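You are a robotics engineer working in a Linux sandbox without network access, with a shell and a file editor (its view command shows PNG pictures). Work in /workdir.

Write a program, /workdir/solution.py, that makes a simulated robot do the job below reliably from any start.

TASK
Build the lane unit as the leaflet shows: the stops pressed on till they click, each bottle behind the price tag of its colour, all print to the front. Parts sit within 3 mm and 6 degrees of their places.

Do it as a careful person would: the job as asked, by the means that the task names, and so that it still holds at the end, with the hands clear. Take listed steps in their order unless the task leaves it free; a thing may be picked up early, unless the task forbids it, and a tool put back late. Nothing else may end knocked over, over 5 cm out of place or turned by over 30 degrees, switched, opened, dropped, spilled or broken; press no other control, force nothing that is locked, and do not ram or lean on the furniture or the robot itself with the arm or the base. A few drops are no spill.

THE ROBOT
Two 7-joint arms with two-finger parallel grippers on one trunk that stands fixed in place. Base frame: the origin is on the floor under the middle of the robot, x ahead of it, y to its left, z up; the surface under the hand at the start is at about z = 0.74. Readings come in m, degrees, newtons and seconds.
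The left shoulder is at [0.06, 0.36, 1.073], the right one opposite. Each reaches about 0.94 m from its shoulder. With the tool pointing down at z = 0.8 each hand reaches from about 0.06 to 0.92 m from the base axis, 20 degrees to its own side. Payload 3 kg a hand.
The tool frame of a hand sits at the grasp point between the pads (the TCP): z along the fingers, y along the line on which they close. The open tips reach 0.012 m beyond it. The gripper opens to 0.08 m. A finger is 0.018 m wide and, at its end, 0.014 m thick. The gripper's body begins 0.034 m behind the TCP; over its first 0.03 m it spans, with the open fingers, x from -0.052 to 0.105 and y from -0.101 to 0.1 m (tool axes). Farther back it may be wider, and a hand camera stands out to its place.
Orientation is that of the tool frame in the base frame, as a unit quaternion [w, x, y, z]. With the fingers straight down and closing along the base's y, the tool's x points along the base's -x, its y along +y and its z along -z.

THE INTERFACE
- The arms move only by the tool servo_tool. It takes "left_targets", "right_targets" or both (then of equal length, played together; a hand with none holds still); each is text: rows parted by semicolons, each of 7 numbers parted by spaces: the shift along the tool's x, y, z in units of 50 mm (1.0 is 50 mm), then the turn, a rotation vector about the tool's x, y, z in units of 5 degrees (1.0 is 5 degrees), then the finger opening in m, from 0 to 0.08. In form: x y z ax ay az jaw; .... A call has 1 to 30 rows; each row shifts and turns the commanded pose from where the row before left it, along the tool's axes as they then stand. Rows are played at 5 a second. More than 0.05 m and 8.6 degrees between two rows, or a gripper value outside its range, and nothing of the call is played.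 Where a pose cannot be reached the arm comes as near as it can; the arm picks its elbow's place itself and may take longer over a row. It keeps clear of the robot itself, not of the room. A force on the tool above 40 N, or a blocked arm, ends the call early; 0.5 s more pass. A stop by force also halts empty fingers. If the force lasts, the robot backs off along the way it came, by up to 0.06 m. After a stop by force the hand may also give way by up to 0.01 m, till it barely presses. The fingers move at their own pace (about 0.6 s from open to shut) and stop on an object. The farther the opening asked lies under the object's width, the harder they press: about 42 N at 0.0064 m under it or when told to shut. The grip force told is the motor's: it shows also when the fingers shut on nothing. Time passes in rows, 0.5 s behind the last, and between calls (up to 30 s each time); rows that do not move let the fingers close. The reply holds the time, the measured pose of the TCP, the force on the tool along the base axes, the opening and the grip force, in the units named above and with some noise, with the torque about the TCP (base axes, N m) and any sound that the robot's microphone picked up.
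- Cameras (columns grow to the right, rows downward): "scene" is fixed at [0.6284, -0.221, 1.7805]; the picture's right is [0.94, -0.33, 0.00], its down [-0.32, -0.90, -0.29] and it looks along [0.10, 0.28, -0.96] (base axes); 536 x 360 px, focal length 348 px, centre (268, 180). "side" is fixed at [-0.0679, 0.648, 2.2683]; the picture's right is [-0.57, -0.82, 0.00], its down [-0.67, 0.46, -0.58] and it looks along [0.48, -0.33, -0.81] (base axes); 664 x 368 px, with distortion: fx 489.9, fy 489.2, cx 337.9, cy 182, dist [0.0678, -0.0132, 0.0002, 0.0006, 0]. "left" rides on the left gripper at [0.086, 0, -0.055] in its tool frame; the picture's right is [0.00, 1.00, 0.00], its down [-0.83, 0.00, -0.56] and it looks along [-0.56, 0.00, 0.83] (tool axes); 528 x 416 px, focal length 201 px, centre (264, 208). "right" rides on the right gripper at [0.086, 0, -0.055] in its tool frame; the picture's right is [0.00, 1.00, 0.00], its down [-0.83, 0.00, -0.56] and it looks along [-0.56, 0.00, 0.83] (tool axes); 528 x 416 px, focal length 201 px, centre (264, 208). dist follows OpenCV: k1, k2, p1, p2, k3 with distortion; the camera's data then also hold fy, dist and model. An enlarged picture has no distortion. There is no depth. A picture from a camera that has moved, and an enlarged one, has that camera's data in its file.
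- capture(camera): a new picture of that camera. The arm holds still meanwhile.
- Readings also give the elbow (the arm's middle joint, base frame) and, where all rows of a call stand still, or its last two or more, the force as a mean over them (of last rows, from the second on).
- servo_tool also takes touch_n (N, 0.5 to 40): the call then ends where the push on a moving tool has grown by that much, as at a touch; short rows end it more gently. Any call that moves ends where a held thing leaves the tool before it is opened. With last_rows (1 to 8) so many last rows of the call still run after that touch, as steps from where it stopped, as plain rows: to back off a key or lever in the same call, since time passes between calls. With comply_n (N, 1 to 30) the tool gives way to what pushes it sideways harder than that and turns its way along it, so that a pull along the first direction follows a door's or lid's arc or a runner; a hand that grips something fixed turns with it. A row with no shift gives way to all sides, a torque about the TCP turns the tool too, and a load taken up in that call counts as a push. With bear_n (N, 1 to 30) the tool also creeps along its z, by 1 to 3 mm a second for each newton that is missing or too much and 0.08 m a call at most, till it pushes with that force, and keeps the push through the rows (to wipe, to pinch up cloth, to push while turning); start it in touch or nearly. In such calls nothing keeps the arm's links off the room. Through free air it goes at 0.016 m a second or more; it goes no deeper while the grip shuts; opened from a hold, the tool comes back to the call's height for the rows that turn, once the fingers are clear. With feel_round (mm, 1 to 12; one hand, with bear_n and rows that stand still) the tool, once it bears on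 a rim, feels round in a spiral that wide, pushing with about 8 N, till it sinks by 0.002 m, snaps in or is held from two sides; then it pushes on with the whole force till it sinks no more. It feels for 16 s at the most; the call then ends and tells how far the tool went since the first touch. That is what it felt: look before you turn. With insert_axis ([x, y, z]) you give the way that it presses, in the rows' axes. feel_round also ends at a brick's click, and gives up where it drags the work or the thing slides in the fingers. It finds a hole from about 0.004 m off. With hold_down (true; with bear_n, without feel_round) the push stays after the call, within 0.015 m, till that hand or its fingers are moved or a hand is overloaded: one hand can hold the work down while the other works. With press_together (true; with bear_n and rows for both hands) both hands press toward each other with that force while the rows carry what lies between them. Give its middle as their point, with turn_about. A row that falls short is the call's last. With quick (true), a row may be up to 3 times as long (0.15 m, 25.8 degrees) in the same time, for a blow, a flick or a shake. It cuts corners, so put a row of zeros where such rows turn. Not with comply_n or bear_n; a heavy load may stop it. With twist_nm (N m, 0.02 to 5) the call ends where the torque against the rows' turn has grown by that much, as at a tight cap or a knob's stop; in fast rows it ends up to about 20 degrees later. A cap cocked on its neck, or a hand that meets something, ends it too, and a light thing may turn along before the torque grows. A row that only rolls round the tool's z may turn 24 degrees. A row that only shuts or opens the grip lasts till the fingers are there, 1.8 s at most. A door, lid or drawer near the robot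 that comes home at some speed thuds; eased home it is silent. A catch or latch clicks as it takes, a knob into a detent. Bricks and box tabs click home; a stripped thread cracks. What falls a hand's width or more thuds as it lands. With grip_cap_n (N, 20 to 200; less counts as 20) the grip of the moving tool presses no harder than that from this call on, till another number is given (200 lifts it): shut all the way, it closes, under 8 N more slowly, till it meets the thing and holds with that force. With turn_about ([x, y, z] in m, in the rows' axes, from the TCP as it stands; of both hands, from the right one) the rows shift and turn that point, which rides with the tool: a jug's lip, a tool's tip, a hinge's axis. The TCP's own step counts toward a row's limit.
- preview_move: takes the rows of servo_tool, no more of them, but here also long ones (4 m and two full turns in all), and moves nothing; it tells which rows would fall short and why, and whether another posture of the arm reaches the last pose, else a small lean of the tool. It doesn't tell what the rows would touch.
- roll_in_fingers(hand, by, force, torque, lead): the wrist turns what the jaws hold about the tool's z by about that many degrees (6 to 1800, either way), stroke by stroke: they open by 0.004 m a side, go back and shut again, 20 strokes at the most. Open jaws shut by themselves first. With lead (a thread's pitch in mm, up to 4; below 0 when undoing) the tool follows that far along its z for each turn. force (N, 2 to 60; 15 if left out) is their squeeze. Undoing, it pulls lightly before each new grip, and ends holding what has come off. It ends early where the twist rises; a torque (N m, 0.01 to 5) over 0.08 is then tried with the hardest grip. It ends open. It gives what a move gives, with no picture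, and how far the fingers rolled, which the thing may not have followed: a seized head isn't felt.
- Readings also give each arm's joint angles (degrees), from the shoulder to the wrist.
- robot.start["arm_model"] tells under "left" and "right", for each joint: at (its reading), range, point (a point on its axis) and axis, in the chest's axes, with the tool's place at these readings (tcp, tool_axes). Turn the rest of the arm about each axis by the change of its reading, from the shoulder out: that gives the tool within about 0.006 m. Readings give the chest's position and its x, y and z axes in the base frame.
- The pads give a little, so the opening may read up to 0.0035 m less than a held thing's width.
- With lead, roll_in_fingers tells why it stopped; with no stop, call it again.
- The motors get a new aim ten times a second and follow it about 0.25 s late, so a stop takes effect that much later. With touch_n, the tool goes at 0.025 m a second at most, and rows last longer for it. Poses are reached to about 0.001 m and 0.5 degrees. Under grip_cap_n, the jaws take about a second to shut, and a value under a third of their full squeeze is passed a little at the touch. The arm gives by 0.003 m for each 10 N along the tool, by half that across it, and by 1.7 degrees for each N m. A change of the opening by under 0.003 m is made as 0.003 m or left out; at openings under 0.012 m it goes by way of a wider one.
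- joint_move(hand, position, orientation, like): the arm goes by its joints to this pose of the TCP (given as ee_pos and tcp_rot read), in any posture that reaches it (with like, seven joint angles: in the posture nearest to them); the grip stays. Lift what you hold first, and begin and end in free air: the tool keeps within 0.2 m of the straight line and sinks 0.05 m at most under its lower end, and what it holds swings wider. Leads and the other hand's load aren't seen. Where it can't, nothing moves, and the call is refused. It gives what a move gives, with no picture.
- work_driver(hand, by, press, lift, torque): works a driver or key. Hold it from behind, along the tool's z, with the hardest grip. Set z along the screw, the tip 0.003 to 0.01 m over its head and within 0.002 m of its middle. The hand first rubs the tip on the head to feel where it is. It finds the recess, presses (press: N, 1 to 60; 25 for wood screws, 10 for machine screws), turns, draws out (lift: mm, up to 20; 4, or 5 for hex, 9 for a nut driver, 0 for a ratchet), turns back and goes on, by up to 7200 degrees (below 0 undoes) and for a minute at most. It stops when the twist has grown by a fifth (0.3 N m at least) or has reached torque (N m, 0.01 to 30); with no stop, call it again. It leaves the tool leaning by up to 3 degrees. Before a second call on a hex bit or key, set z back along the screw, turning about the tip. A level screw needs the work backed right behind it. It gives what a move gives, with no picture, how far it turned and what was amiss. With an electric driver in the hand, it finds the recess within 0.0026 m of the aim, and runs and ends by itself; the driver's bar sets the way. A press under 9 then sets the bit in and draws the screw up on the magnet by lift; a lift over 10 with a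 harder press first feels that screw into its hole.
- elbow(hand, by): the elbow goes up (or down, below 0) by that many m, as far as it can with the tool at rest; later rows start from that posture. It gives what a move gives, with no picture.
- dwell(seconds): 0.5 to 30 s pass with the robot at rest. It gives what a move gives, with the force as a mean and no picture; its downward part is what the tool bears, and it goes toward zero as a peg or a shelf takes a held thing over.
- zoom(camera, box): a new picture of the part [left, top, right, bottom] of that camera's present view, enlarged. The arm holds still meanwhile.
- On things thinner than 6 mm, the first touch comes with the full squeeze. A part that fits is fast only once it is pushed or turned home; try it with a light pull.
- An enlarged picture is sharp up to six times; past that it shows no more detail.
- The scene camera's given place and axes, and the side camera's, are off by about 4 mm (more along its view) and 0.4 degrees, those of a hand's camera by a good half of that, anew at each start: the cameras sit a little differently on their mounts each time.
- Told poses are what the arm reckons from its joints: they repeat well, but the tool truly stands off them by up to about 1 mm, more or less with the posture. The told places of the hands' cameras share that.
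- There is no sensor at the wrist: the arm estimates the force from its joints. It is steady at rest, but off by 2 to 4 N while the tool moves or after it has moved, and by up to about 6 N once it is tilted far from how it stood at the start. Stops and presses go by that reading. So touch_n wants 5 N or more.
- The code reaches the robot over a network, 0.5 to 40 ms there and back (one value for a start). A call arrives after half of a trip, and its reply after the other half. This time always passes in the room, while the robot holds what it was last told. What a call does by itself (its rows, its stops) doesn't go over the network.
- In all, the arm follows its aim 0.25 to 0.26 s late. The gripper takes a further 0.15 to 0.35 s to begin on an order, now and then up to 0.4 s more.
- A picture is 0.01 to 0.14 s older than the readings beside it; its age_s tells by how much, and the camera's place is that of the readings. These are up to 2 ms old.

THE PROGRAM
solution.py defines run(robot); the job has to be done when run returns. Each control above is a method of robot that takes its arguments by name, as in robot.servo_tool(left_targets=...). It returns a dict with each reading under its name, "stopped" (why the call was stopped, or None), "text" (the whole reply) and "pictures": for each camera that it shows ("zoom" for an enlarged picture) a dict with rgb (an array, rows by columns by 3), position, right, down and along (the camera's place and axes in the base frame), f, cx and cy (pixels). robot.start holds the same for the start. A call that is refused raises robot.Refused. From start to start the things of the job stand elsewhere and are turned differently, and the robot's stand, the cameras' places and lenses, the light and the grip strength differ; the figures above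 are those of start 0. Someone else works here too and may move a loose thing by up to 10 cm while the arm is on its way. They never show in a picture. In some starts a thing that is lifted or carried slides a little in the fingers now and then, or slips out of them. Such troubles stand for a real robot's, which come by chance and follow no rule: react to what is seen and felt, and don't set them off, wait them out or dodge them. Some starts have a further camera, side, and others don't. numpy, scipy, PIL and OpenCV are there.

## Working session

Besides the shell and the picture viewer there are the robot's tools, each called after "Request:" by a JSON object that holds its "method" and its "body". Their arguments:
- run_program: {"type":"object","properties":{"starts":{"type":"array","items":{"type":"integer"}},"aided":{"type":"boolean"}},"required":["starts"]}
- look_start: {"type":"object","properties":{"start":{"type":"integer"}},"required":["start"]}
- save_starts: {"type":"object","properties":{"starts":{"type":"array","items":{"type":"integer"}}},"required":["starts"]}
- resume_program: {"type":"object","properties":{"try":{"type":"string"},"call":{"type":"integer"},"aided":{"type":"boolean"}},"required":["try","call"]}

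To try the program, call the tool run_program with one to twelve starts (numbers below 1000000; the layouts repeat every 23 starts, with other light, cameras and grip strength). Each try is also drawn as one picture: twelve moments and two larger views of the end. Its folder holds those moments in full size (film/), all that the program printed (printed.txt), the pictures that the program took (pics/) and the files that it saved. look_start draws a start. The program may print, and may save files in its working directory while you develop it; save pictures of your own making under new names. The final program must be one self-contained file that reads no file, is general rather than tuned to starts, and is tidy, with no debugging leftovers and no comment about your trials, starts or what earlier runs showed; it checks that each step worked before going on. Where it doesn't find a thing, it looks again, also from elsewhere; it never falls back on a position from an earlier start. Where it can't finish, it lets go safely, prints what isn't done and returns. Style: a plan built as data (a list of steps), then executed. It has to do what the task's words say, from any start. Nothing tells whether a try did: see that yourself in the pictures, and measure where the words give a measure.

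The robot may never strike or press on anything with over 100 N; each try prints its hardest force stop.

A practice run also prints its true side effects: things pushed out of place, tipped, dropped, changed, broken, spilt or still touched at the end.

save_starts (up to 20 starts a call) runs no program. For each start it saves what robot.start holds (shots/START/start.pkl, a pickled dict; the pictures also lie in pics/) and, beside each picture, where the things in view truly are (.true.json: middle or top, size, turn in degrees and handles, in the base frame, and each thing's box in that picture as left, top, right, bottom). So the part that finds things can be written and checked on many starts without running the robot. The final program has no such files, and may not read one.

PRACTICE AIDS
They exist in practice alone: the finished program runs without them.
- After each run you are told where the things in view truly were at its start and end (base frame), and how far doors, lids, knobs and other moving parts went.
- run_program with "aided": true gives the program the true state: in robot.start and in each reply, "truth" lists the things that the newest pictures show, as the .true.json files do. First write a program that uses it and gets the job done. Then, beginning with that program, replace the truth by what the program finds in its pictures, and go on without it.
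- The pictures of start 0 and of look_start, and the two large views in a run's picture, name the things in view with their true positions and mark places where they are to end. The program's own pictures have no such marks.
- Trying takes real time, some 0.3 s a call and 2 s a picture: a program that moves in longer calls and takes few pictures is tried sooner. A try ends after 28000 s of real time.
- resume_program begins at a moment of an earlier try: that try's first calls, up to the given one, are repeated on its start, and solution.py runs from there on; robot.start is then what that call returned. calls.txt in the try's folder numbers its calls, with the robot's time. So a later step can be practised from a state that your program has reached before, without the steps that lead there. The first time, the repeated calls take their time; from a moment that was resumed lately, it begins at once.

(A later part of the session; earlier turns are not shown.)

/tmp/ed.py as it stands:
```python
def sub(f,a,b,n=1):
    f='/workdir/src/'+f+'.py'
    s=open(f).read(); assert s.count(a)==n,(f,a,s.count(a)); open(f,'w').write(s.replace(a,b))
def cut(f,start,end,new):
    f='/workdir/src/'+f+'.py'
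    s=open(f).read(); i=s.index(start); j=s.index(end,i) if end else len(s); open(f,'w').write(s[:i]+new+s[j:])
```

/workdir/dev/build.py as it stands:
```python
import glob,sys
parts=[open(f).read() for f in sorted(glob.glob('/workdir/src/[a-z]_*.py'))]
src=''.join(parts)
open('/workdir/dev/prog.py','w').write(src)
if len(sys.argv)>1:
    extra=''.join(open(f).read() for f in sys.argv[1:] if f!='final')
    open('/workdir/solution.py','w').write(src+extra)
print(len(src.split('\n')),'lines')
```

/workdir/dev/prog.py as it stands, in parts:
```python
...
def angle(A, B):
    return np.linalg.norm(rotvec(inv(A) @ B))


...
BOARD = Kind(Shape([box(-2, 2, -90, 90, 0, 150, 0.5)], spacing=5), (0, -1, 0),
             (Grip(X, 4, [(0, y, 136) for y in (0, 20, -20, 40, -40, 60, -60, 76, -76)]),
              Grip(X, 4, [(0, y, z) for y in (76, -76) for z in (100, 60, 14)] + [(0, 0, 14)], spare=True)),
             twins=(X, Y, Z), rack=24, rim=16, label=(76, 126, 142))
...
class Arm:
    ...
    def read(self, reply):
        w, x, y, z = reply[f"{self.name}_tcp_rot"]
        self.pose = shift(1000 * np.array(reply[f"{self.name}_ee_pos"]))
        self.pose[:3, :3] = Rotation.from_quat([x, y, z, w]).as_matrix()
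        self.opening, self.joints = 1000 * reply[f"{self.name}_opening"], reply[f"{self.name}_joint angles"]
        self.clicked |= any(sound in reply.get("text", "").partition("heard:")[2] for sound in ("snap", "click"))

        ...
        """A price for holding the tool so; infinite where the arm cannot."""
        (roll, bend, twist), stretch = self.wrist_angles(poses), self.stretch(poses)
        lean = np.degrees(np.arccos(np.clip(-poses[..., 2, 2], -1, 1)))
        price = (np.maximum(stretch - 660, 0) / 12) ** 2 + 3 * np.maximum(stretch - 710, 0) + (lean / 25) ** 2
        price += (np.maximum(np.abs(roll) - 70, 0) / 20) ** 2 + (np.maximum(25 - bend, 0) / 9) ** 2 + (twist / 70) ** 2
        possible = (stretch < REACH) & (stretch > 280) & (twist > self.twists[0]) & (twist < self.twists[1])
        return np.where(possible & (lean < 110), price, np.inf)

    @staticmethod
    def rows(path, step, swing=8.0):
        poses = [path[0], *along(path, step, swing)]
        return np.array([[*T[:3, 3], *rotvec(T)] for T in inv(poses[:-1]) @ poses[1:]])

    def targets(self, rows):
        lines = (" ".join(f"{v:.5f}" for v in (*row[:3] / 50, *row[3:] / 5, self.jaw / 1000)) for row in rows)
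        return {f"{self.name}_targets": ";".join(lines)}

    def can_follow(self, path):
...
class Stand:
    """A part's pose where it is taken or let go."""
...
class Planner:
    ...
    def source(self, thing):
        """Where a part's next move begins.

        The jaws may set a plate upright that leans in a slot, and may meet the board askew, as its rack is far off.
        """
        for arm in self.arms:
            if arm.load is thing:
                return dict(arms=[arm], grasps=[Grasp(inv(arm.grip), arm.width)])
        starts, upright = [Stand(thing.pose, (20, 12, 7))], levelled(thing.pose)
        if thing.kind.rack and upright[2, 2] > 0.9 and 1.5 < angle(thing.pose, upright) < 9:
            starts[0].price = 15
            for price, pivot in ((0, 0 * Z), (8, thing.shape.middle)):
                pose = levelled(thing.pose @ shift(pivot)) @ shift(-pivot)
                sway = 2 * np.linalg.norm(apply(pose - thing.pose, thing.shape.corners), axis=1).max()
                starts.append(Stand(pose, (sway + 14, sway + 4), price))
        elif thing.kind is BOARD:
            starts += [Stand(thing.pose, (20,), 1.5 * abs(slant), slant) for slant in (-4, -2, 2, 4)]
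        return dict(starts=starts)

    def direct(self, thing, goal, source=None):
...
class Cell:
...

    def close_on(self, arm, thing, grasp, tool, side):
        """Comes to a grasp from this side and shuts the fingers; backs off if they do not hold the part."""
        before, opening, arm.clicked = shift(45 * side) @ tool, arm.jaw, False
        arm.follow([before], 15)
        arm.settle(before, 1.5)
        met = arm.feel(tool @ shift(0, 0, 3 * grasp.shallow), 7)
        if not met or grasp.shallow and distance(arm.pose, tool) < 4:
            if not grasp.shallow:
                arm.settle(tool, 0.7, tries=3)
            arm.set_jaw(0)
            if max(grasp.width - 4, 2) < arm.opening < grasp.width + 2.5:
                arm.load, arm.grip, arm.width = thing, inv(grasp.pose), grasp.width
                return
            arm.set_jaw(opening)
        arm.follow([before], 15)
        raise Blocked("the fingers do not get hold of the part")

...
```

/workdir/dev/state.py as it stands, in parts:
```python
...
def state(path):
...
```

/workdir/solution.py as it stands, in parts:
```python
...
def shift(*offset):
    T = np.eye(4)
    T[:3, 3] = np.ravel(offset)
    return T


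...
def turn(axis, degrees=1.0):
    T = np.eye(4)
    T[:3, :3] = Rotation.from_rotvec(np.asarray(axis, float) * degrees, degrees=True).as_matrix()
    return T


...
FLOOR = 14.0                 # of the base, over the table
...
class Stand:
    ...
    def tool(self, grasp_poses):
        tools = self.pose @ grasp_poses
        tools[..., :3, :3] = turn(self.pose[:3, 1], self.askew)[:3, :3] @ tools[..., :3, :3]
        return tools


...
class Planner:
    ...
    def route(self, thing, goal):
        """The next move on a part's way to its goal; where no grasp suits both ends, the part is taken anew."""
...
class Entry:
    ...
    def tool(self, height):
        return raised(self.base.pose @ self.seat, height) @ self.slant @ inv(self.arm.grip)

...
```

Request:
{"method": "run_program", "body": {"starts": [72,73,74,75,76,77,78,79,80,81,82,83]}}

```text
start 72: the program ran to its end; ended at 819 s after 561 calls; force stops 0; side effects: none; picture: runs/037_start72/film.png
truly, at the start (base frame, m): lane divider middle [0.665, 0.437, 0.77], turned -90.0 degrees; lane divider middle [0.665, 0.392, 0.77], turned -90.0 degrees; lane divider middle [0.665, 0.347, 0.77], turned -90.0 degrees; lane divider middle [0.665, 0.302, 0.77], turned -90.0 degrees; front fence middle [0.802, 0.38, 0.764], turned -90.0 degrees; back board middle [0.868, 0.38, 0.821], turned -90.0 degrees; price tag middle [0.745, -0.26, 0.763], turned -90.0 degrees; small shampoo bottle middle [0.871, -0.19, 0.791], turned -72.0 degrees; price tag middle [0.745, -0.11, 0.763], turned -90.0 degrees; small conditioner bottle middle [0.843, -0.301, 0.791], turned -110.0 degrees; price tag middle [0.745, -0.185, 0.763], turned -90.0 degrees; small conditioner bottle middle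 [0.824, -0.082, 0.791], turned 0.0 degrees; lane stop middle [0.644, -0.012, 0.77], turned -81.0 degrees; lane stop middle [0.577, -0.103, 0.77], turned -99.0 degrees; lane stop middle [0.621, -0.296, 0.77], turned -86.0 degrees; lane unit base middle [0.765, 0.1, 0.755], turned -90.0 degrees
truly, at the end (base frame, m): lane divider middle [0.777, 0.016, 0.778], turned -90.0 degrees; lane divider middle [0.777, 0.071, 0.778], turned -90.0 degrees; lane divider middle [0.777, 0.127, 0.778], turned -90.0 degrees; lane divider middle [0.776, 0.183, 0.778], turned -90.0 degrees; front fence middle [0.723, 0.1, 0.772], turned -90.0 degrees; back board middle [0.831, 0.1, 0.829], turned -90.0 degrees; price tag middle [0.697, 0.155, 0.771], turned -90.0 degrees; small shampoo bottle middle [0.743, 0.155, 0.805], turned -90.0 degrees; price tag middle [0.697, 0.099, 0.771], turned -90.0 degrees; small conditioner bottle middle [0.744, 0.099, 0.805], turned -90.0 degrees; price tag middle [0.697, 0.043, 0.771], turned -90.0 degrees; small conditioner bottle middle [0.742, 0.042, 0.805], turned -90.0 degrees; lane stop middle [0.772, 0.155, 0.784], turned -90.0 degrees; lane stop middle [0.772, 0.043, 0.784], turned -90.0 degrees; lane stop middle [0.772, 0.099, 0.784], turned -90.0 degrees
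left divider: the part slipped out of the fingers
The lane unit is built.

start 73: the program ran to its end; ended at 934 s after 593 calls; force stops 0; side effects: none; picture: runs/037_start73/film.png
truly, at the start (base frame, m): lane divider middle [0.665, 0.337, 0.77], turned -90.0 degrees; lane divider middle [0.665, 0.292, 0.77], turned -90.0 degrees; lane divider middle [0.665, 0.247, 0.77], turned -90.0 degrees; lane divider middle [0.665, 0.202, 0.77], turned -90.0 degrees; front fence middle [0.802, 0.28, 0.764], turned -90.0 degrees; back board middle [0.868, 0.28, 0.821], turned -90.0 degrees; price tag middle [0.745, -0.36, 0.763], turned -90.0 degrees; small shampoo bottle middle [0.95, -0.259, 0.791], turned -66.0 degrees; price tag middle [0.745, -0.21, 0.763], turned -90.0 degrees; small conditioner bottle middle [0.812, -0.379, 0.791], turned -74.0 degrees; price tag middle [0.745, -0.285, 0.763], turned -90.0 degrees; small conditioner bottle middle [0.808, -0.16, 0.791], turned -46.0 degrees; lane stop middle [0.633, -0.2, 0.77], turned -101.0 degrees; lane stop middle [0.634, -0.289, 0.755], turned -125.0 degrees; lane stop middle [0.655, -0.388, 0.77], turned -38.0 degrees; lane unit base middle [0.765, 0.0, 0.755], turned -90.0 degrees
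truly, at the end (base frame, m): lane divider middle [0.777, 0.084, 0.778], turned -90.0 degrees; lane divider middle [0.777, -0.084, 0.778], turned -90.0 degrees; lane divider middle [0.777, 0.027, 0.778], turned -90.0 degrees; lane divider middle [0.777, -0.029, 0.778], turned -90.0 degrees; front fence middle [0.723, -0.001, 0.772], turned -90.0 degrees; back board middle [0.831, 0.0, 0.829], turned -90.0 degrees; price tag middle [0.697, 0.056, 0.771], turned -90.0 degrees; small shampoo bottle middle [0.743, 0.056, 0.805], turned -90.0 degrees; price tag middle [0.697, -0.001, 0.771], turned -90.0 degrees; small conditioner bottle middle [0.742, 0.001, 0.805], turned -91.0 degrees; price tag middle [0.697, -0.056, 0.771], turned -90.0 degrees; small conditioner bottle middle [0.744, -0.055, 0.805], turned -90.0 degrees; lane stop middle [0.772, -0.057, 0.784], turned -90.0 degrees; lane stop middle [0.772, 0.055, 0.784], turned -90.0 degrees; lane stop middle [0.772, -0.001, 0.784], turned -90.0 degrees
The lane unit is built.

start 74: the program ran to its end; ended at 934 s after 632 calls; force stops 0; side effects: none; picture: runs/037_start74/film.png
truly, at the start (base frame, m): lane divider middle [0.665, 0.387, 0.77], turned -90.0 degrees; lane divider middle [0.665, 0.342, 0.77], turned -90.0 degrees; lane divider middle [0.665, 0.297, 0.77], turned -90.0 degrees; lane divider middle [0.665, 0.252, 0.77], turned -90.0 degrees; front fence middle [0.802, 0.33, 0.764], turned -90.0 degrees; back board middle [0.868, 0.33, 0.821], turned -90.0 degrees; price tag middle [0.745, -0.31, 0.763], turned -90.0 degrees; small shampoo bottle middle [0.797, -0.238, 0.791], turned -72.0 degrees; price tag middle [0.745, -0.16, 0.763], turned -90.0 degrees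; small conditioner bottle middle [0.867, -0.284, 0.791], turned -126.0 degrees; price tag middle [0.745, -0.235, 0.763], turned -90.0 degrees; small conditioner bottle middle [0.823, -0.147, 0.791], turned -55.0 degrees; lane stop middle [0.615, -0.031, 0.755], turned -95.0 degrees; lane stop middle [0.635, -0.192, 0.755], turned 154.0 degrees; lane stop middle [0.583, -0.273, 0.77], turned -77.0 degrees; lane unit base middle [0.765, 0.05, 0.755], turned -90.0 degrees
truly, at the end (base frame, m): lane divider middle [0.778, 0.134, 0.778], turned -90.0 degrees; lane divider middle [0.778, 0.078, 0.778], turned -90.0 degrees; lane divider middle [0.778, -0.034, 0.778], turned -90.0 degrees; lane divider middle [0.778, 0.022, 0.778], turned -90.0 degrees; front fence middle [0.724, 0.05, 0.772], turned -90.0 degrees; back board middle [0.832, 0.05, 0.829], turned -90.0 degrees; price tag middle [0.698, 0.105, 0.771], turned -90.0 degrees; small shampoo bottle middle [0.744, 0.106, 0.805], turned -90.0 degrees; price tag middle [0.698, 0.05, 0.771], turned -90.0 degrees; small conditioner bottle middle [0.744, 0.049, 0.805], turned -91.0 degrees; price tag middle [0.698, -0.006, 0.771], turned -90.0 degrees; small conditioner bottle middle [0.743, -0.006, 0.805], turned -91.0 degrees; lane stop middle [0.774, 0.106, 0.784], turned -90.0 degrees; lane stop middle [0.774, 0.05, 0.784], turned -90.0 degrees; lane stop middle [0.774, -0.006, 0.784], turned -90.0 degrees
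The lane unit is built.

start 75: the program ran to its end; ended at 1100 s after 713 calls; force stops 0; side effects: none; picture: runs/037_start75/film.png
truly, at the start (base frame, m): lane divider middle [0.665, 0.287, 0.77], turned -90.0 degrees; lane divider middle [0.665, 0.242, 0.77], turned -90.0 degrees; lane divider middle [0.665, 0.197, 0.77], turned -90.0 degrees; lane divider middle [0.665, 0.152, 0.77], turned -90.0 degrees; front fence middle [0.802, 0.23, 0.764], turned -90.0 degrees; back board middle [0.868, 0.23, 0.821], turned -90.0 degrees; price tag middle [0.745, -0.41, 0.763], turned -90.0 degrees; small shampoo bottle middle [0.955, -0.316, 0.791], turned -59.0 degrees; price tag middle [0.745, -0.26, 0.763], turned -90.0 degrees; small conditioner bottle middle [0.791, -0.467, 0.791], turned -123.0 degrees; price tag middle [0.745, -0.335, 0.763], turned -90.0 degrees; small conditioner bottle middle [0.947, -0.23, 0.791], turned -79.0 degrees; lane stop middle [0.631, -0.188, 0.755], turned 160.0 degrees; lane stop middle [0.609, -0.29, 0.77], turned -64.0 degrees; lane stop middle [0.655, -0.398, 0.77], turned -60.0 degrees; lane unit base middle [0.765, -0.05, 0.755], turned -90.0 degrees
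truly, at the end (base frame, m): lane divider middle [0.779, -0.078, 0.778], turned -89.0 degrees; lane divider middle [0.778, 0.034, 0.778], turned -89.0 degrees; lane divider middle [0.779, -0.134, 0.778], turned -90.0 degrees; lane divider middle [0.779, -0.022, 0.778], turned -89.0 degrees; front fence middle [0.724, -0.05, 0.772], turned -90.0 degrees; back board middle [0.833, -0.049, 0.829], turned -90.0 degrees; price tag middle [0.699, 0.006, 0.771], turned -90.0 degrees; small shampoo bottle middle [0.743, 0.007, 0.805], turned -89.0 degrees; price tag middle [0.699, -0.05, 0.771], turned -89.0 degrees; small conditioner bottle middle [0.745, -0.05, 0.805], turned -90.0 degrees; price tag middle [0.699, -0.106, 0.771], turned -90.0 degrees; small conditioner bottle middle [0.745, -0.105, 0.805], turned -93.0 degrees; lane stop middle [0.774, -0.05, 0.784], turned -90.0 degrees; lane stop middle [0.774, -0.106, 0.784], turned -90.0 degrees; lane stop middle [0.774, 0.006, 0.784], turned -90.0 degrees
middle stop: the part slipped out of the fingers
back board: the part is stuck
back board: the part is stuck
back board: the part is stuck
The lane unit is built.

start 76: the program ran to its end; ended at 1051 s after 678 calls; force stops 0; side effects: none; picture: runs/037_start76/film.png
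truly, at the start (base frame, m): lane divider middle [0.665, 0.388, 0.77], turned -90.0 degrees; lane divider middle [0.665, 0.343, 0.77], turned -90.0 degrees; lane divider middle [0.665, 0.297, 0.77], turned -90.0 degrees; lane divider middle [0.665, 0.252, 0.77], turned -90.0 degrees; front fence middle [0.802, 0.33, 0.764], turned -90.0 degrees; back board middle [0.868, 0.33, 0.821], turned -90.0 degrees; price tag middle [0.745, -0.31, 0.763], turned -90.0 degrees; small shampoo bottle middle [0.859, -0.247, 0.791], turned -114.0 degrees; price tag middle [0.745, -0.16, 0.763], turned -90.0 degrees; small conditioner bottle middle [0.909, -0.341, 0.791], turned -132.0 degrees; price tag middle [0.745, -0.235, 0.763], turned -90.0 degrees; small conditioner bottle middle [0.903, -0.114, 0.791], turned -51.0 degrees; lane stop middle [0.623, -0.167, 0.77], turned -103.0 degrees; lane stop middle [0.656, -0.238, 0.77], turned -122.0 degrees; lane stop middle [0.63, -0.317, 0.755], turned 35.0 degrees; lane unit base middle [0.765, 0.05, 0.755], turned -90.0 degrees
truly, at the end (base frame, m): lane divider middle [0.776, 0.077, 0.778], turned -90.0 degrees; lane divider middle [0.777, 0.133, 0.778], turned -90.0 degrees; lane divider middle [0.777, -0.035, 0.778], turned -90.0 degrees; lane divider middle [0.777, 0.021, 0.778], turned -90.0 degrees; front fence middle [0.722, 0.049, 0.772], turned -90.0 degrees; back board middle [0.83, 0.049, 0.829], turned -90.0 degrees; price tag middle [0.697, 0.105, 0.771], turned -90.0 degrees; small shampoo bottle middle [0.744, 0.106, 0.805], turned -90.0 degrees; price tag middle [0.697, 0.049, 0.771], turned -90.0 degrees; small conditioner bottle middle [0.743, 0.05, 0.805], turned -91.0 degrees; price tag middle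 [0.697, -0.007, 0.771], turned -90.0 degrees; small conditioner bottle middle [0.743, -0.007, 0.805], turned -92.0 degrees; lane stop middle [0.772, -0.007, 0.784], turned -91.0 degrees; lane stop middle [0.772, 0.049, 0.784], turned -91.0 degrees; lane stop middle [0.772, 0.105, 0.784], turned -90.0 degrees
orange tag: the part slipped out of the fingers
yellow bottle: the part slipped out of the fingers
back board: the part is stuck
The lane unit is built.

start 77: the program ran to its end; ended at 823 s after 561 calls; force stops 0; side effects: none; picture: runs/037_start77/film.png
truly, at the start (base frame, m): lane divider middle [0.665, 0.338, 0.77], turned -90.0 degrees; lane divider middle [0.665, 0.293, 0.77], turned -90.0 degrees; lane divider middle [0.665, 0.247, 0.77], turned -90.0 degrees; lane divider middle [0.665, 0.202, 0.77], turned -90.0 degrees; front fence middle [0.802, 0.28, 0.764], turned -90.0 degrees; back board middle [0.868, 0.28, 0.821], turned -90.0 degrees; price tag middle [0.745, -0.36, 0.763], turned -90.0 degrees; small shampoo bottle middle [0.819, -0.306, 0.791], turned -54.0 degrees; price tag middle [0.745, -0.21, 0.763], turned -90.0 degrees; small conditioner bottle middle [0.879, -0.325, 0.791], turned 43.0 degrees; price tag middle [0.745, -0.285, 0.763], turned -90.0 degrees; small conditioner bottle middle [0.848, -0.181, 0.791], turned -66.0 degrees; lane stop middle [0.656, -0.165, 0.77], turned -47.0 degrees; lane stop middle [0.592, -0.217, 0.77], turned -104.0 degrees; lane stop middle [0.664, -0.334, 0.77], turned -33.0 degrees; lane unit base middle [0.765, 0.0, 0.755], turned -90.0 degrees
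truly, at the end (base frame, m): lane divider middle [0.777, 0.084, 0.778], turned -90.0 degrees; lane divider middle [0.778, -0.084, 0.778], turned -90.0 degrees; lane divider middle [0.778, 0.028, 0.778], turned -90.0 degrees; lane divider middle [0.778, -0.028, 0.778], turned -90.0 degrees; front fence middle [0.724, 0.0, 0.772], turned -90.0 degrees; back board middle [0.832, 0.0, 0.829], turned -90.0 degrees; price tag middle [0.698, 0.056, 0.771], turned -89.0 degrees; small shampoo bottle middle [0.743, 0.056, 0.805], turned -90.0 degrees; price tag middle [0.698, 0.0, 0.771], turned -89.0 degrees; small conditioner bottle middle [0.744, 0.001, 0.805], turned -89.0 degrees; price tag middle [0.698, -0.056, 0.771], turned -90.0 degrees; small conditioner bottle middle [0.745, -0.055, 0.805], turned -91.0 degrees; lane stop middle [0.774, -0.056, 0.784], turned -90.0 degrees; lane stop middle [0.774, 0.0, 0.784], turned -90.0 degrees; lane stop middle [0.773, 0.056, 0.784], turned -90.0 degrees
green bottle: the part slipped out of the fingers
The lane unit is built.

start 78: the program ran to its end; ended at 837 s after 557 calls; force stops 0; side effects: none; picture: runs/037_start78/film.png
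truly, at the start (base frame, m): lane divider middle [0.665, 0.287, 0.77], turned -90.0 degrees; lane divider middle [0.665, 0.242, 0.77], turned -90.0 degrees; lane divider middle [0.665, 0.197, 0.77], turned -90.0 degrees; lane divider middle [0.665, 0.152, 0.77], turned -90.0 degrees; front fence middle [0.802, 0.23, 0.764], turned -90.0 degrees; back board middle [0.868, 0.23, 0.821], turned -90.0 degrees; price tag middle [0.745, -0.41, 0.763], turned -90.0 degrees; small shampoo bottle middle [0.896, -0.322, 0.791], turned -41.0 degrees; price tag middle [0.745, -0.26, 0.763], turned -90.0 degrees; small conditioner bottle middle [0.96, -0.357, 0.791], turned -94.0 degrees; price tag middle [0.745, -0.335, 0.763], turned -90.0 degrees; small conditioner bottle middle [0.849, -0.233, 0.791], turned -76.0 degrees; lane stop middle [0.609, -0.207, 0.77], turned -95.0 degrees; lane stop middle [0.67, -0.313, 0.755], turned -123.0 degrees; lane stop middle [0.588, -0.433, 0.77], turned -79.0 degrees; lane unit base middle [0.765, -0.05, 0.755], turned -90.0 degrees
truly, at the end (base frame, m): lane divider middle [0.777, -0.078, 0.778], turned -90.0 degrees; lane divider middle [0.777, 0.034, 0.778], turned -90.0 degrees; lane divider middle [0.778, -0.134, 0.778], turned -90.0 degrees; lane divider middle [0.777, -0.022, 0.778], turned -90.0 degrees; front fence middle [0.723, -0.05, 0.772], turned -90.0 degrees; back board middle [0.832, -0.05, 0.829], turned -90.0 degrees; price tag middle [0.697, 0.005, 0.771], turned -90.0 degrees; small shampoo bottle middle [0.743, 0.005, 0.805], turned -90.0 degrees; price tag middle [0.697, -0.05, 0.771], turned -90.0 degrees; small conditioner bottle middle [0.742, -0.049, 0.805], turned -91.0 degrees; price tag middle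 [0.697, -0.106, 0.771], turned -90.0 degrees; small conditioner bottle middle [0.743, -0.106, 0.805], turned -90.0 degrees; lane stop middle [0.773, 0.006, 0.784], turned -90.0 degrees; lane stop middle [0.773, -0.05, 0.784], turned -90.0 degrees; lane stop middle [0.773, -0.106, 0.784], turned -90.0 degrees
The lane unit is built.

start 79: the program ran to its end; ended at 1027 s after 647 calls; force stops 0; side effects: none; picture: runs/037_start79/film.png
truly, at the start (base frame, m): lane divider middle [0.665, 0.387, 0.77], turned -90.0 degrees; lane divider middle [0.665, 0.342, 0.77], turned -90.0 degrees; lane divider middle [0.665, 0.297, 0.77], turned -90.0 degrees; lane divider middle [0.665, 0.252, 0.77], turned -90.0 degrees; front fence middle [0.802, 0.33, 0.764], turned -90.0 degrees; back board middle [0.868, 0.33, 0.821], turned -90.0 degrees; price tag middle [0.745, -0.31, 0.763], turned -90.0 degrees; small shampoo bottle middle [0.818, -0.266, 0.791], turned -45.0 degrees; price tag middle [0.745, -0.16, 0.763], turned -90.0 degrees; small conditioner bottle middle [0.905, -0.341, 0.791], turned 142.0 degrees; price tag middle [0.745, -0.235, 0.763], turned -90.0 degrees; small conditioner bottle middle [0.817, -0.117, 0.791], turned 11.0 degrees; lane stop middle [0.605, -0.039, 0.77], turned -42.0 degrees; lane stop middle [0.659, -0.116, 0.77], turned -115.0 degrees; lane stop middle [0.599, -0.193, 0.77], turned -51.0 degrees; lane unit base middle [0.765, 0.05, 0.755], turned -90.0 degrees
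truly, at the end (base frame, m): lane divider middle [0.776, 0.077, 0.778], turned -89.0 degrees; lane divider middle [0.775, 0.133, 0.778], turned -89.0 degrees; lane divider middle [0.778, -0.035, 0.778], turned -89.0 degrees; lane divider middle [0.777, 0.021, 0.778], turned -89.0 degrees; front fence middle [0.722, 0.048, 0.772], turned -89.0 degrees; back board middle [0.831, 0.049, 0.829], turned -89.0 degrees; price tag middle [0.696, 0.104, 0.771], turned -89.0 degrees; small shampoo bottle middle [0.741, 0.104, 0.805], turned -89.0 degrees; price tag middle [0.696, 0.047, 0.771], turned -89.0 degrees; small conditioner bottle middle [0.744, 0.048, 0.805], turned -90.0 degrees; price tag middle [0.697, -0.008, 0.771], turned -89.0 degrees; small conditioner bottle middle [0.743, -0.007, 0.805], turned -90.0 degrees; lane stop middle [0.773, -0.007, 0.784], turned -90.0 degrees; lane stop middle [0.771, 0.105, 0.784], turned -89.0 degrees; lane stop middle [0.772, 0.049, 0.784], turned -90.0 degrees
front fence: the part slipped out of the fingers
yellow bottle: the part slipped out of the fingers
The lane unit is built.

start 80: the program ran to its end; ended at 1100 s after 672 calls; force stops 0; side effects: none; picture: runs/037_start80/film.png
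truly, at the start (base frame, m): lane divider middle [0.665, 0.388, 0.77], turned -90.0 degrees; lane divider middle [0.665, 0.343, 0.77], turned -90.0 degrees; lane divider middle [0.665, 0.297, 0.77], turned -90.0 degrees; lane divider middle [0.665, 0.252, 0.77], turned -90.0 degrees; front fence middle [0.802, 0.33, 0.764], turned -90.0 degrees; back board middle [0.868, 0.33, 0.821], turned -90.0 degrees; price tag middle [0.745, -0.31, 0.763], turned -90.0 degrees; small shampoo bottle middle [0.812, -0.234, 0.791], turned -53.0 degrees; price tag middle [0.745, -0.16, 0.763], turned -90.0 degrees; small conditioner bottle middle [0.834, -0.31, 0.791], turned -171.0 degrees; price tag middle [0.745, -0.235, 0.763], turned -90.0 degrees; small conditioner bottle middle [0.859, -0.12, 0.791], turned -98.0 degrees; lane stop middle [0.693, -0.174, 0.77], turned -71.0 degrees; lane stop middle [0.681, -0.294, 0.77], turned -97.0 degrees; lane stop middle [0.607, -0.219, 0.755], turned -172.0 degrees; lane unit base middle [0.765, 0.05, 0.755], turned -90.0 degrees
truly, at the end (base frame, m): lane divider middle [0.777, 0.078, 0.778], turned -90.0 degrees; lane divider middle [0.777, 0.134, 0.778], turned -90.0 degrees; lane divider middle [0.777, -0.034, 0.778], turned -90.0 degrees; lane divider middle [0.777, 0.022, 0.778], turned -90.0 degrees; front fence middle [0.723, 0.05, 0.772], turned -90.0 degrees; back board middle [0.832, 0.051, 0.829], turned -90.0 degrees; price tag middle [0.697, 0.106, 0.771], turned -90.0 degrees; small shampoo bottle middle [0.743, 0.106, 0.805], turned -91.0 degrees; price tag middle [0.697, 0.05, 0.771], turned -90.0 degrees; small conditioner bottle middle [0.744, 0.051, 0.805], turned -90.0 degrees; price tag middle [0.697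, -0.006, 0.771], turned -90.0 degrees; small conditioner bottle middle [0.742, -0.005, 0.805], turned -90.0 degrees; lane stop middle [0.773, -0.006, 0.784], turned -90.0 degrees; lane stop middle [0.773, 0.05, 0.784], turned -90.0 degrees; lane stop middle [0.773, 0.106, 0.784], turned -90.0 degrees
front fence: the part slipped out of the fingers
front fence: the part slipped out of the fingers
The lane unit is built.

start 81: the program ran to its end; ended at 1190 s after 725 calls; force stops 0; side effects: none; picture: runs/037_start81/film.png
truly, at the start (base frame, m): lane divider middle [0.665, 0.338, 0.77], turned -90.0 degrees; lane divider middle [0.665, 0.293, 0.77], turned -90.0 degrees; lane divider middle [0.665, 0.247, 0.77], turned -90.0 degrees; lane divider middle [0.665, 0.202, 0.77], turned -90.0 degrees; front fence middle [0.802, 0.28, 0.764], turned -90.0 degrees; back board middle [0.868, 0.28, 0.821], turned -90.0 degrees; price tag middle [0.745, -0.36, 0.763], turned -90.0 degrees; small shampoo bottle middle [0.843, -0.3, 0.791], turned -97.0 degrees; price tag middle [0.745, -0.21, 0.763], turned -90.0 degrees; small conditioner bottle middle [0.93, -0.379, 0.791], turned -120.0 degrees; price tag middle [0.745, -0.285, 0.763], turned -90.0 degrees; small conditioner bottle middle [0.859, -0.187, 0.791], turned 82.0 degrees; lane stop middle [0.667, -0.178, 0.77], turned -57.0 degrees; lane stop middle [0.65, -0.251, 0.77], turned -84.0 degrees; lane stop middle [0.64, -0.345, 0.755], turned -146.0 degrees; lane unit base middle [0.765, 0.0, 0.755], turned -90.0 degrees
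truly, at the end (base frame, m): lane divider middle [0.776, 0.084, 0.778], turned -90.0 degrees; lane divider middle [0.778, -0.084, 0.778], turned -90.0 degrees; lane divider middle [0.777, 0.028, 0.778], turned -89.0 degrees; lane divider middle [0.777, -0.028, 0.778], turned -89.0 degrees; front fence middle [0.723, 0.0, 0.772], turned -90.0 degrees; back board middle [0.831, 0.001, 0.829], turned -89.0 degrees; price tag middle [0.697, 0.056, 0.771], turned -89.0 degrees; small shampoo bottle middle [0.742, 0.056, 0.805], turned -90.0 degrees; price tag middle [0.697, -0.001, 0.771], turned -90.0 degrees; small conditioner bottle middle [0.742, 0.0, 0.805], turned -91.0 degrees; price tag middle [0.697, -0.057, 0.771], turned -90.0 degrees; small conditioner bottle middle [0.743, -0.056, 0.805], turned -92.0 degrees; lane stop middle [0.772, 0.056, 0.784], turned -89.0 degrees; lane stop middle [0.773, -0.056, 0.784], turned -90.0 degrees; lane stop middle [0.772, 0.0, 0.784], turned -90.0 degrees
middle stop: the part slipped out of the fingers
middle stop: the part slipped out of the fingers
middle stop: the part slipped out of the fingers
The lane unit is built.

start 82: the program ran to its end; ended at 946 s after 620 calls; force stops 0; side effects: none; picture: runs/037_start82/film.png
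truly, at the start (base frame, m): lane divider middle [0.665, 0.387, 0.77], turned -90.0 degrees; lane divider middle [0.665, 0.342, 0.77], turned -90.0 degrees; lane divider middle [0.665, 0.297, 0.77], turned -90.0 degrees; lane divider middle [0.665, 0.252, 0.77], turned -90.0 degrees; front fence middle [0.802, 0.33, 0.764], turned -90.0 degrees; back board middle [0.868, 0.33, 0.821], turned -90.0 degrees; price tag middle [0.745, -0.31, 0.763], turned -90.0 degrees; small shampoo bottle middle [0.935, -0.203, 0.791], turned -65.0 degrees; price tag middle [0.745, -0.16, 0.763], turned -90.0 degrees; small conditioner bottle middle [0.808, -0.306, 0.791], turned -132.0 degrees; price tag middle [0.745, -0.235, 0.763], turned -90.0 degrees; small conditioner bottle middle [0.832, -0.106, 0.791], turned -115.0 degrees; lane stop middle [0.603, -0.083, 0.755], turned -43.0 degrees; lane stop middle [0.629, -0.211, 0.77], turned -100.0 degrees; lane stop middle [0.634, -0.313, 0.755], turned -170.0 degrees; lane unit base middle [0.765, 0.05, 0.755], turned -90.0 degrees
truly, at the end (base frame, m): lane divider middle [0.777, 0.134, 0.778], turned -90.0 degrees; lane divider middle [0.777, 0.077, 0.778], turned -91.0 degrees; lane divider middle [0.777, -0.034, 0.778], turned -90.0 degrees; lane divider middle [0.777, 0.022, 0.778], turned -90.0 degrees; front fence middle [0.723, 0.05, 0.772], turned -91.0 degrees; back board middle [0.83, 0.049, 0.829], turned -90.0 degrees; price tag middle [0.697, 0.106, 0.771], turned -90.0 degrees; small shampoo bottle middle [0.743, 0.106, 0.805], turned -90.0 degrees; price tag middle [0.697, 0.05, 0.771], turned -90.0 degrees; small conditioner bottle middle [0.743, 0.049, 0.805], turned -91.0 degrees; price tag middle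 [0.697, -0.006, 0.771], turned -91.0 degrees; small conditioner bottle middle [0.742, -0.006, 0.805], turned -91.0 degrees; lane stop middle [0.773, 0.05, 0.784], turned -90.0 degrees; lane stop middle [0.772, -0.006, 0.784], turned -91.0 degrees; lane stop middle [0.773, 0.106, 0.784], turned -91.0 degrees
yellow bottle: the part slipped out of the fingers
The lane unit is built.

start 83: the program ran to its end; ended at 963 s after 579 calls; force stops 0; side effects: none; picture: runs/037_start83/film.png
truly, at the start (base frame, m): lane divider middle [0.665, 0.387, 0.77], turned -90.0 degrees; lane divider middle [0.665, 0.342, 0.77], turned -90.0 degrees; lane divider middle [0.665, 0.297, 0.77], turned -90.0 degrees; lane divider middle [0.665, 0.252, 0.77], turned -90.0 degrees; front fence middle [0.802, 0.33, 0.764], turned -90.0 degrees; back board middle [0.868, 0.33, 0.821], turned -90.0 degrees; price tag middle [0.745, -0.31, 0.763], turned -90.0 degrees; small shampoo bottle middle [0.941, -0.152, 0.791], turned 48.0 degrees; price tag middle [0.745, -0.16, 0.763], turned -90.0 degrees; small conditioner bottle middle [0.844, -0.234, 0.791], turned -118.0 degrees; price tag middle [0.745, -0.235, 0.763], turned -90.0 degrees; small conditioner bottle middle [0.793, -0.211, 0.791], turned -87.0 degrees; lane stop middle [0.592, -0.116, 0.77], turned -52.0 degrees; lane stop middle [0.69, -0.128, 0.77], turned -88.0 degrees; lane stop middle [0.599, -0.237, 0.77], turned -91.0 degrees
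truly, at the end (base frame, m): lane divider middle [0.777, 0.077, 0.778], turned -90.0 degrees; lane divider middle [0.777, 0.133, 0.778], turned -89.0 degrees; lane divider middle [0.778, -0.035, 0.778], turned -89.0 degrees; lane divider middle [0.777, 0.022, 0.778], turned -89.0 degrees; front fence middle [0.724, 0.048, 0.772], turned -89.0 degrees; back board middle [0.868, 0.33, 0.821], turned -90.0 degrees; price tag middle [0.697, 0.105, 0.771], turned -89.0 degrees; small shampoo bottle middle [0.986, -0.208, 0.753], turned 41.0 degrees; price tag middle [0.698, 0.048, 0.771], turned -89.0 degrees; small conditioner bottle middle [0.743, 0.049, 0.805], turned -91.0 degrees; price tag middle [0.698, -0.008, 0.771], turned -89.0 degrees; small conditioner bottle middle [0.744, -0.008, 0.805], turned -90.0 degrees; lane stop middle [0.774, -0.007, 0.784], turned -90.0 degrees; lane stop middle [0.773, 0.105, 0.784], turned -89.0 degrees; lane stop middle [0.773, 0.049, 0.784], turned -89.0 degrees
front fence: the part slipped out of the fingers
front fence: the part slipped out of the fingers
green bottle: the part slipped out of the fingers
green bottle: no grasp suits the part
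green bottle: no grasp suits the part
green bottle: no grasp suits the part
green bottle: no grasp suits the part
green bottle: no grasp suits the part
green bottle: no grasp suits the part
green bottle: no grasp suits the part
Not done: green bottle, back board.
```

```bash
cd /workdir; grep -n "===== green bottle" runs/037_start83/log.txt | head -3; awk '/===== green bottle/{n++} n>=1&&n<=2' runs/037_start83/log.txt | cut -c1-190; ls runs/037_start83/o*find.jpg | tail -9;  ls runs/037_start83/state* | tail -8
```

```text
500:[468] ===== green bottle 1698s
538:[513] ===== green bottle 1831s
545:[522] ===== green bottle 1880s
[468] ===== green bottle 1698s
[468] ROUTE bottle/green right 65 (0 6 97) w26 lean60 r707 q(70 30 96) -> lean60 r511 q(-71 66 -41) via 16s
[470]     l t=732.7 16  (599.6 450.7 1030.4) F (0.8 -0.1 0.2) op 12.2 j (-23 2 14) 
[472]     r t=738.4 22  (889.2 -197.7 880.1) F (0.4 -1.0 -0.8) op 45.9 j (-34 89 67) 
[473] check bottle/green LOST moved None 
[475]     l t=742.5 14  (783.9 35.5 1036.5) F (0.5 0.1 1.4) op 12.2 j (0 39 30) 
[478]     r t=748.7 27  (866.5 -237.7 926.7) F (-0.3 -3.4 -1.5) op 45.9 j (-5 51 17) 
[481]     r t=751.6 10  (826.3 -152.0 927.5) F (0.3 -1.0 -2.0) op 45.9 j (25 43 -12) 
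[482] find bottle/green sup 0.66 e 0.54 len 14.4 (940.0 -151.5 740.0)(-0.0 0.0 139.5)   43s 
[482] ROUTE bottle/green right 72 (0 7 96) w26 lean65 r712 q(76 37 88) -> lean65 r515 q(-74 71 -38) via 2s
[484]     l t=769.9 14  (600.2 450.0 1031.0) F (1.8 -0.3 2.1) op 12.2 j (-23 2 13) 
[486]     r t=775.2 23  (893.7 -205.0 881.3) F (-0.4 -3.2 0.0) op 45.9 j (-5 60 18) 
[489]     r t=776.6 4  (936.2 -155.8 881.1) F (-0.7 -2.0 -2.1) op 45.9 j (4 73 13) 
[490]     r t=777.3 1  (935.5 -157.5 881.4) F (-1.0 -1.7 -2.4) op 45.9 j (4 73 14) 
[491]     r t=780.0 10 {'touch_n': 7} (936.2 -156.5 835.9) F (-0.4 -2.1 -0.3) op 45.9 j (6 81 13) 
[492]     r t=780.8 1  (936.2 -156.7 835.9) F (-0.6 -2.0 -0.4) op 45.9 j (6 81 13) 
[493]     r t=781.5 1  (934.9 -157.3 836.6) F (-1.3 -1.7 -0.9) op 45.9 j (5 80 14) 
[494]     r t=782.2 1  (934.9 -157.2 836.3) F (-1.4 -1.6 -0.9) op 45.9 j (5 80 14) 
[495]     r t=783.9 1  (935.8 -156.9 835.4) F (-0.8 -4.0 -0.1) op 24.1 j (5 81 13) 
[496]     r t=785.4 5 {'touch_n': 18} (935.7 -157.7 855.6) F (-0.7 -2.2 -1.2) op 24.1 j (4 77 14) 
[496]   felt False part on base (173.6 -203.8 20.5)(-0.1 -0.1 139.0) from (173.4 -203.0 1.1)(-0.1 -0.0 138.9)
[497] preview right hand would fall short: row 9, 10, 11 (row 9: joint 5, 6 at its end (1 is at the shoulder); short by 0.026 m and 9.0 degrees; another posture of the arm reaches the 
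[498] preview right hand would fall short: row 6, 7, 8 (row 6: joint 5, 6 at its end (1 is at the shoulder); short by 0.011 m and 3.0 degrees; another posture of the arm reaches the la
[499] preview right hand would fall short: row 7, 8, 9 (row 7: joint 5, 6 at its end (1 is at the shoulder); short by 0.014 m and 2.0 degrees; another posture of the arm reaches the la
[500] preview right hand would fall short: row 5, 6, 7, 8 (row 5: joint 5, 6 at its end (1 is at the shoulder); short by 0.016 m and 6.0 degrees; another posture of the arm reaches the
[501] preview right hand would fall short: row 5, 6, 7, 8, 9 (row 5: joint 6 at its end (1 is at the shoulder); short by 0.035 m and 10.0 degrees; another posture of the arm reaches th
[502] preview right hand would fall short: row 9, 10, 11 (row 9: joint 5, 6 at its end (1 is at the shoulder); short by 0.03 m and 10.0 degrees; another posture of the arm reaches the 
[503] preview right hand would fall short: row 6, 7, 8 (row 6: joint 5, 6 at its end (1 is at the shoulder); short by 0.014 m and 4.0 degrees; another posture of the arm reaches the la
[504] preview right hand would fall short: row 5, 6, 7, 8 (row 5: joint 5, 6 at its end (1 is at the shoulder); short by 0.016 m and 6.0 degrees; another posture of the arm reaches the
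[505] preview right hand would fall short: row 7, 8, 9 (row 7: joint 5, 6 at its end (1 is at the shoulder); short by 0.019 m and 2.0 degrees; another posture of the arm reaches the la
[506] preview right hand would fall short: row 5, 6, 7, 8, 9 (row 5: joint 6 at its end (1 is at the shoulder); short by 0.035 m and 10.0 degrees; another posture of the arm reaches th
[507] preview right hand would fall short: row 8, 9, 10, 11 (row 8: joint 5, 6 at its end (1 is at the shoulder); short by 0.004 m and 2.0 degrees; another posture of the arm reaches t
[508] preview right hand would fall short: row 5, 6, 7, 8 (row 5: joint 5, 6 at its end (1 is at the shoulder); short by 0.023 m and 7.0 degrees; another posture of the arm reaches the
[509] preview right hand would fall short: row 6, 7, 8 (row 6: joint 5, 6 at its end (1 is at the shoulder); short by 0.023 m and 7.0 degrees; another posture of the arm reaches the la
[510] preview right hand would fall short: row 4, 5, 6, 7, 8, 9 (row 4: joint 7 at its end (1 is at the shoulder); short by 0.012 m and 4.0 degrees; another posture of the arm reaches 
[511] preview right hand would fall short: row 7, 8, 9 (row 7: joint 5, 6 at its end (1 is at the shoulder); short by 0.034 m and 4.0 degrees; another posture of the arm reaches the la
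[513]     r t=792.3 30  (906.1 -153.3 871.4) F (-2.2 -3.0 1.4) op 0.0 j (4 69 9) stopped in row 5 (right hand): the held thing left the tool
[513] TROUBLE the part slipped out of the fingers
[513] ===== green bottle 1831s
[515]     l t=796.1 15  (764.3 19.6 1035.3) F (1.2 -0.2 1.5) op 12.2 j (3 36 27) 
[518]     r t=801.9 25  (847.7 -253.2 926.9) F (-0.8 -1.5 -1.2) op 0.0 j (1 46 6) 
[521]     r t=805.0 12  (809.5 -167.3 1015.1) F (-0.3 -1.6 0.2) op 0.0 j (24 40 -13) 
[522] find bottle/green sup 0.46 e 0.35 len 12.9 (951.0 -170.0 753.0)(99.3 -43.5 99.3)   37s 
[522] ROUTE bottle/green NONE 2s
[522] TROUBLE no grasp suits the part
runs/037_start83/o522_find.jpg
runs/037_start83/o531_find.jpg
runs/037_start83/o538_find.jpg
runs/037_start83/o545_find.jpg
runs/037_start83/o548_find.jpg
runs/037_start83/o554_find.jpg
runs/037_start83/o557_find.jpg
runs/037_start83/o566_find.jpg
runs/037_start83/o575_find.jpg
runs/037_start83/state468.pkl
runs/037_start83/state513.pkl
runs/037_start83/state522.pkl
runs/037_start83/state531.pkl
runs/037_start83/state538.pkl
runs/037_start83/state548.pkl
runs/037_start83/state557.pkl
runs/037_start83/state566.pkl
```

```bash
cd /workdir; awk '/===== back board/{n++} n>=1' runs/037_start75/log.txt | grep "=====\|ROUTE\|touch_n\|check\|TROUBLE\|op 4\.\|op 3\.\|find" | head -34 | cut -c1-190
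```

```text
[554] ===== back board 1794s
[554] ROUTE board/teal left 66 (0 76 136) w4 lean40 r712 q(-41 83 77) askew-4 -> lean40 r711 q(-41 72 95) final 3s
[559] check board/teal sup 0.68 e 0.96 len 3.5 moved (0.3 -0.8 -0.0)(-0.0 -0.0 0.0) 
[563]     l t=829.3 10 {'touch_n': 7} (866.9 305.8 882.9) F (1.5 0.2 -2.4) op 24.0 j (-2 70 -6) 
[567]     l t=832.9 1  (865.3 305.2 882.4) F (-1.1 0.2 -2.7) op 4.1 j (-2 70 -5) 
[568]     l t=834.4 9 {'touch_n': 18} (864.6 301.8 887.3) F (4.2 1.3 -5.8) op 4.1 j (-2 70 -5) stopped in row 5 (left hand): TOUCH
[569]     l t=835.5 8 {'touch_n': 12} (864.0 301.7 888.5) F (0.9 0.1 -3.6) op 6.5 j (-2 69 -5) stopped in row 3 (left hand): TOUCH
[570] TROUBLE the part is stuck
[570] ===== back board 1818s
[579] find board/teal sup 0.83 e 0.93 len 7.5 (868.6 230.0 745.4)(-0.0 -1.4 -0.0)  ODD 37s 
[588] find board/teal sup 0.78 e 0.79 len 9.9 (868.1 229.7 745.5)(-0.1 -1.4 -0.2)  ODD 45s 
[588] ROUTE board/teal left 57 (0 76 136) w4 lean45 r710 q(-46 83 -107) askew-4 -> lean45 r709 q(-46 70 -89) final 1s
[597]     l t=894.2 9 {'touch_n': 7} (865.4 306.2 882.3) F (1.3 0.6 -2.1) op 24.5 j (-12 70 14) 
[601]     l t=897.4 1  (864.9 306.2 881.4) F (8.4 0.7 -3.0) op 4.4 j (-11 71 14) 
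[602]     l t=898.6 9 {'touch_n': 18} (864.9 306.0 881.6) F (13.0 0.7 -3.0) op 4.3 j (-11 71 14) stopped in row 4 (left hand): TOUCH
[603]     l t=899.8 9 {'touch_n': 12} (864.9 306.0 881.7) F (13.4 1.4 -3.3) op 4.3 j (-11 71 14) stopped in row 3 (left hand): TOUCH
[604] TROUBLE the part is stuck
[604] ===== back board 1940s
[613] find board/teal sup 0.80 e 0.88 len 7.9 (868.2 230.0 745.4)(0.0 -1.4 -0.2)  ODD 48s 
[622] find board/teal sup 0.77 e 0.79 len 9.9 (868.1 229.7 745.6)(-0.1 -1.5 -0.2)  ODD 51s 
[622] ROUTE board/teal left 79 (0 76 136) w4 lean45 r710 q(-46 83 73) askew-4 -> lean45 r709 q(-46 70 91) final 2s
[631]     l t=965.8 10 {'touch_n': 7} (865.2 306.3 880.4) F (1.3 1.5 -3.6) op 24.1 j (-3 69 -6) 
[635]     l t=969.0 1  (864.7 306.2 880.1) F (11.3 1.3 -2.8) op 4.6 j (-3 70 -6) 
[636]     l t=970.3 9 {'touch_n': 18} (864.7 306.0 880.4) F (14.2 1.1 -3.4) op 4.4 j (-3 71 -6) stopped in row 4 (left hand): TOUCH
[637]     l t=971.5 9 {'touch_n': 12} (864.7 305.9 880.5) F (13.8 2.1 -3.2) op 4.3 j (-3 71 -6) stopped in row 3 (left hand): TOUCH
[638] TROUBLE the part is stuck
[638] ===== back board 2081s
[647] find board/teal sup 0.78 e 0.89 len 10.8 (868.1 229.8 769.2)(-0.0 0.1 0.0)  ODD 38s 
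[656] find board/teal sup 0.76 e 0.85 len 11.1 (868.1 229.7 746.0)(-0.0 -0.0 -0.1)   18s 
[656] ROUTE board/teal left 96 (0 76 136) w4 lean35 r712 q(-36 81 -102) askew-4 -> lean35 r714 q(-35 74 -81) final 0s
[663]     l t=1031.9 9 {'touch_n': 7} (867.7 304.8 882.0) F (1.7 2.3 -0.3) op 24.1 j (-6 68 6) 
[667]     l t=1035.1 1  (866.0 305.6 881.6) F (-3.0 0.6 -1.7) op 4.3 j (-6 68 6) 
[668]     l t=1037.5 9 {'touch_n': 18} (867.8 306.2 926.1) F (0.9 -0.5 -3.6) op 4.1 j (-6 64 6) 
[670]     l t=1040.8 10  (832.0 35.2 940.9) F (2.1 -0.2 -4.1) op 4.1 j (12 63 9) 
```

```bash
cd /workdir; export OMP_NUM_THREADS=1; grep -c "stuck" runs/02[678]_*/printed.txt | grep -v ":0"; python3 - <<'E'
exec(open('/tmp/ed.py').read())
sub('f_plan','''        elif thing.kind is BOARD:
            starts += [Stand(thing.pose, (20,), 1.5 * abs(slant), slant) for slant in (-4, -2, 2, 4)]
''','''        if thing.kind is BOARD:
            pose = upright if angle(thing.pose, upright) < 3 else thing.pose
            starts += [Stand(pose, (20,), 1.5 * abs(slant), slant) for slant in (-4, -2, 2, 4)]
''')
sub('g_cell','''    def close_on(self, arm, thing, grasp, tool, side):''','''    @staticmethod
    def close_on(arm, thing, grasp, tool, side):''')
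E
python3 dev/build.py; cat dev/state.py | head -30; awk '/===== back board/{n++} n>=1' runs/037_start76/log.txt | grep "=====\|ROUTE\|touch_n': 1\|TROUBLE\|find\|sits board" | head -14 | cut -c1-170
```

```text
runs/028_start54/printed.txt:1
2167 lines
import sys; sys.path.insert(0,'/workdir/dev')
from plan_test import *
Arm.can_follow=lambda s,p:True
def state(path):
    d=pickle.load(open(path,'rb')); S0,arms=scene_of(0)
    S=Scene(); al=[S.base,S.leaflet]+S.parts; S.top=np.array([d['top'].min(0),d['top'].max(0)],float)
    S.racks={al[k]:Thing(al[k].kind.holder,'table',T) for k,T in d['racks'].items()}
    for t,v in zip(al,d['things']): t.pose,t.seat,t.sunk,t.faced,t.was=v
    for a,v in zip(arms,d['arms']):
        a.__dict__.update(v); a.load=a.load and al[a.load]; a.pose=a.aside
        if a.load: a.pose=a.load.pose@inv(a.grip)
    return S,Planner(S,arms),arms
[593] ===== back board 2019s
[593] ROUTE board/teal left 57 (0 40 136) w4 lean20 r712 q(-21 81 -99) askew-4 -> lean20 r708 q(-20 76 -79) final 0s
[605]     l t=920.0 9 {'touch_n': 18} (864.8 369.1 886.5) F (4.4 0.0 -6.0) op 4.2 j (-10 66 12) stopped in row 5 (left hand): TOUCH
[606]     l t=921.1 8 {'touch_n': 12} (864.7 369.1 886.5) F (6.7 -0.6 -5.7) op 4.2 j (-10 66 12) stopped in row 3 (left hand): TOUCH
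[607] TROUBLE the part is stuck
[607] ===== back board 2037s
[616] find board/teal sup 0.83 e 0.93 len 7.8 (868.5 330.0 745.4)(-0.0 -0.1 -0.1)  ODD 48s 
[625] find board/teal sup 0.80 e 0.89 len 9.4 (868.3 330.0 745.2)(-0.0 0.0 -0.0)  ODD 36s 
[625] ROUTE board/teal left 52 (0 40 136) w4 lean20 r711 q(-21 81 80) askew-4 -> lean20 r708 q(-20 76 101) final 1s
[636]     l t=988.5 9 {'touch_n': 18} (868.3 370.1 925.0) F (0.8 -0.4 -1.8) op 4.2 j (2 65 -19) 
[665] sits board/teal True sup 0.80 e 0.86 len 7.6 ->  (67.2 -0.1 14.1)(-0.0 0.1 0.1) 
[668] sits board/teal True sup 0.84 e 0.92 len 9.3 ->  (67.2 -0.2 14.2)(-0.0 0.1 0.0) 
[676] sits board/teal True sup 0.86 e 0.95 len 7.0 ->  (66.9 0.1 13.8)(0.1 0.3 0.1) 
```

```bash
cd /workdir; export OMP_NUM_THREADS=1; python3 - <<'E'
import sys; sys.path.insert(0,'dev')
from state import *
for f in ('554','570','604'):
    S,P,arms=state(f'runs/037_start75/state{f}.pkl'); b=S.parts[0]
    for lean in (0,-1.4,-2.2):
        b.pose=shift(868.3,230,745.6)@turn(Y,lean); m=P.route(b,Stand(S.base.pose@shift(67.5,0,FLOOR),(20,12)))
        print(f,lean,round(m.price),m.final,m.start.askew,m.start.tool(m.grasp.pose)[:3,3].round(1))
    break
E
python3 dev/build.py final; cp solution.py dev/final_v1.py; grep -n "open(\|pickle\|imwrite\|truth\|start [0-9]\|trial run\|TODO" solution.py; awk 'length>120' solution.py | wc -l
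```

```text
554 0 70 True -4 [868.3 306.  881.6]
554 -1.4 70 True -4 [868.3 306.  881.6]
554 -2.2 70 True -4 [868.3 306.  881.6]
2167 lines
0
```

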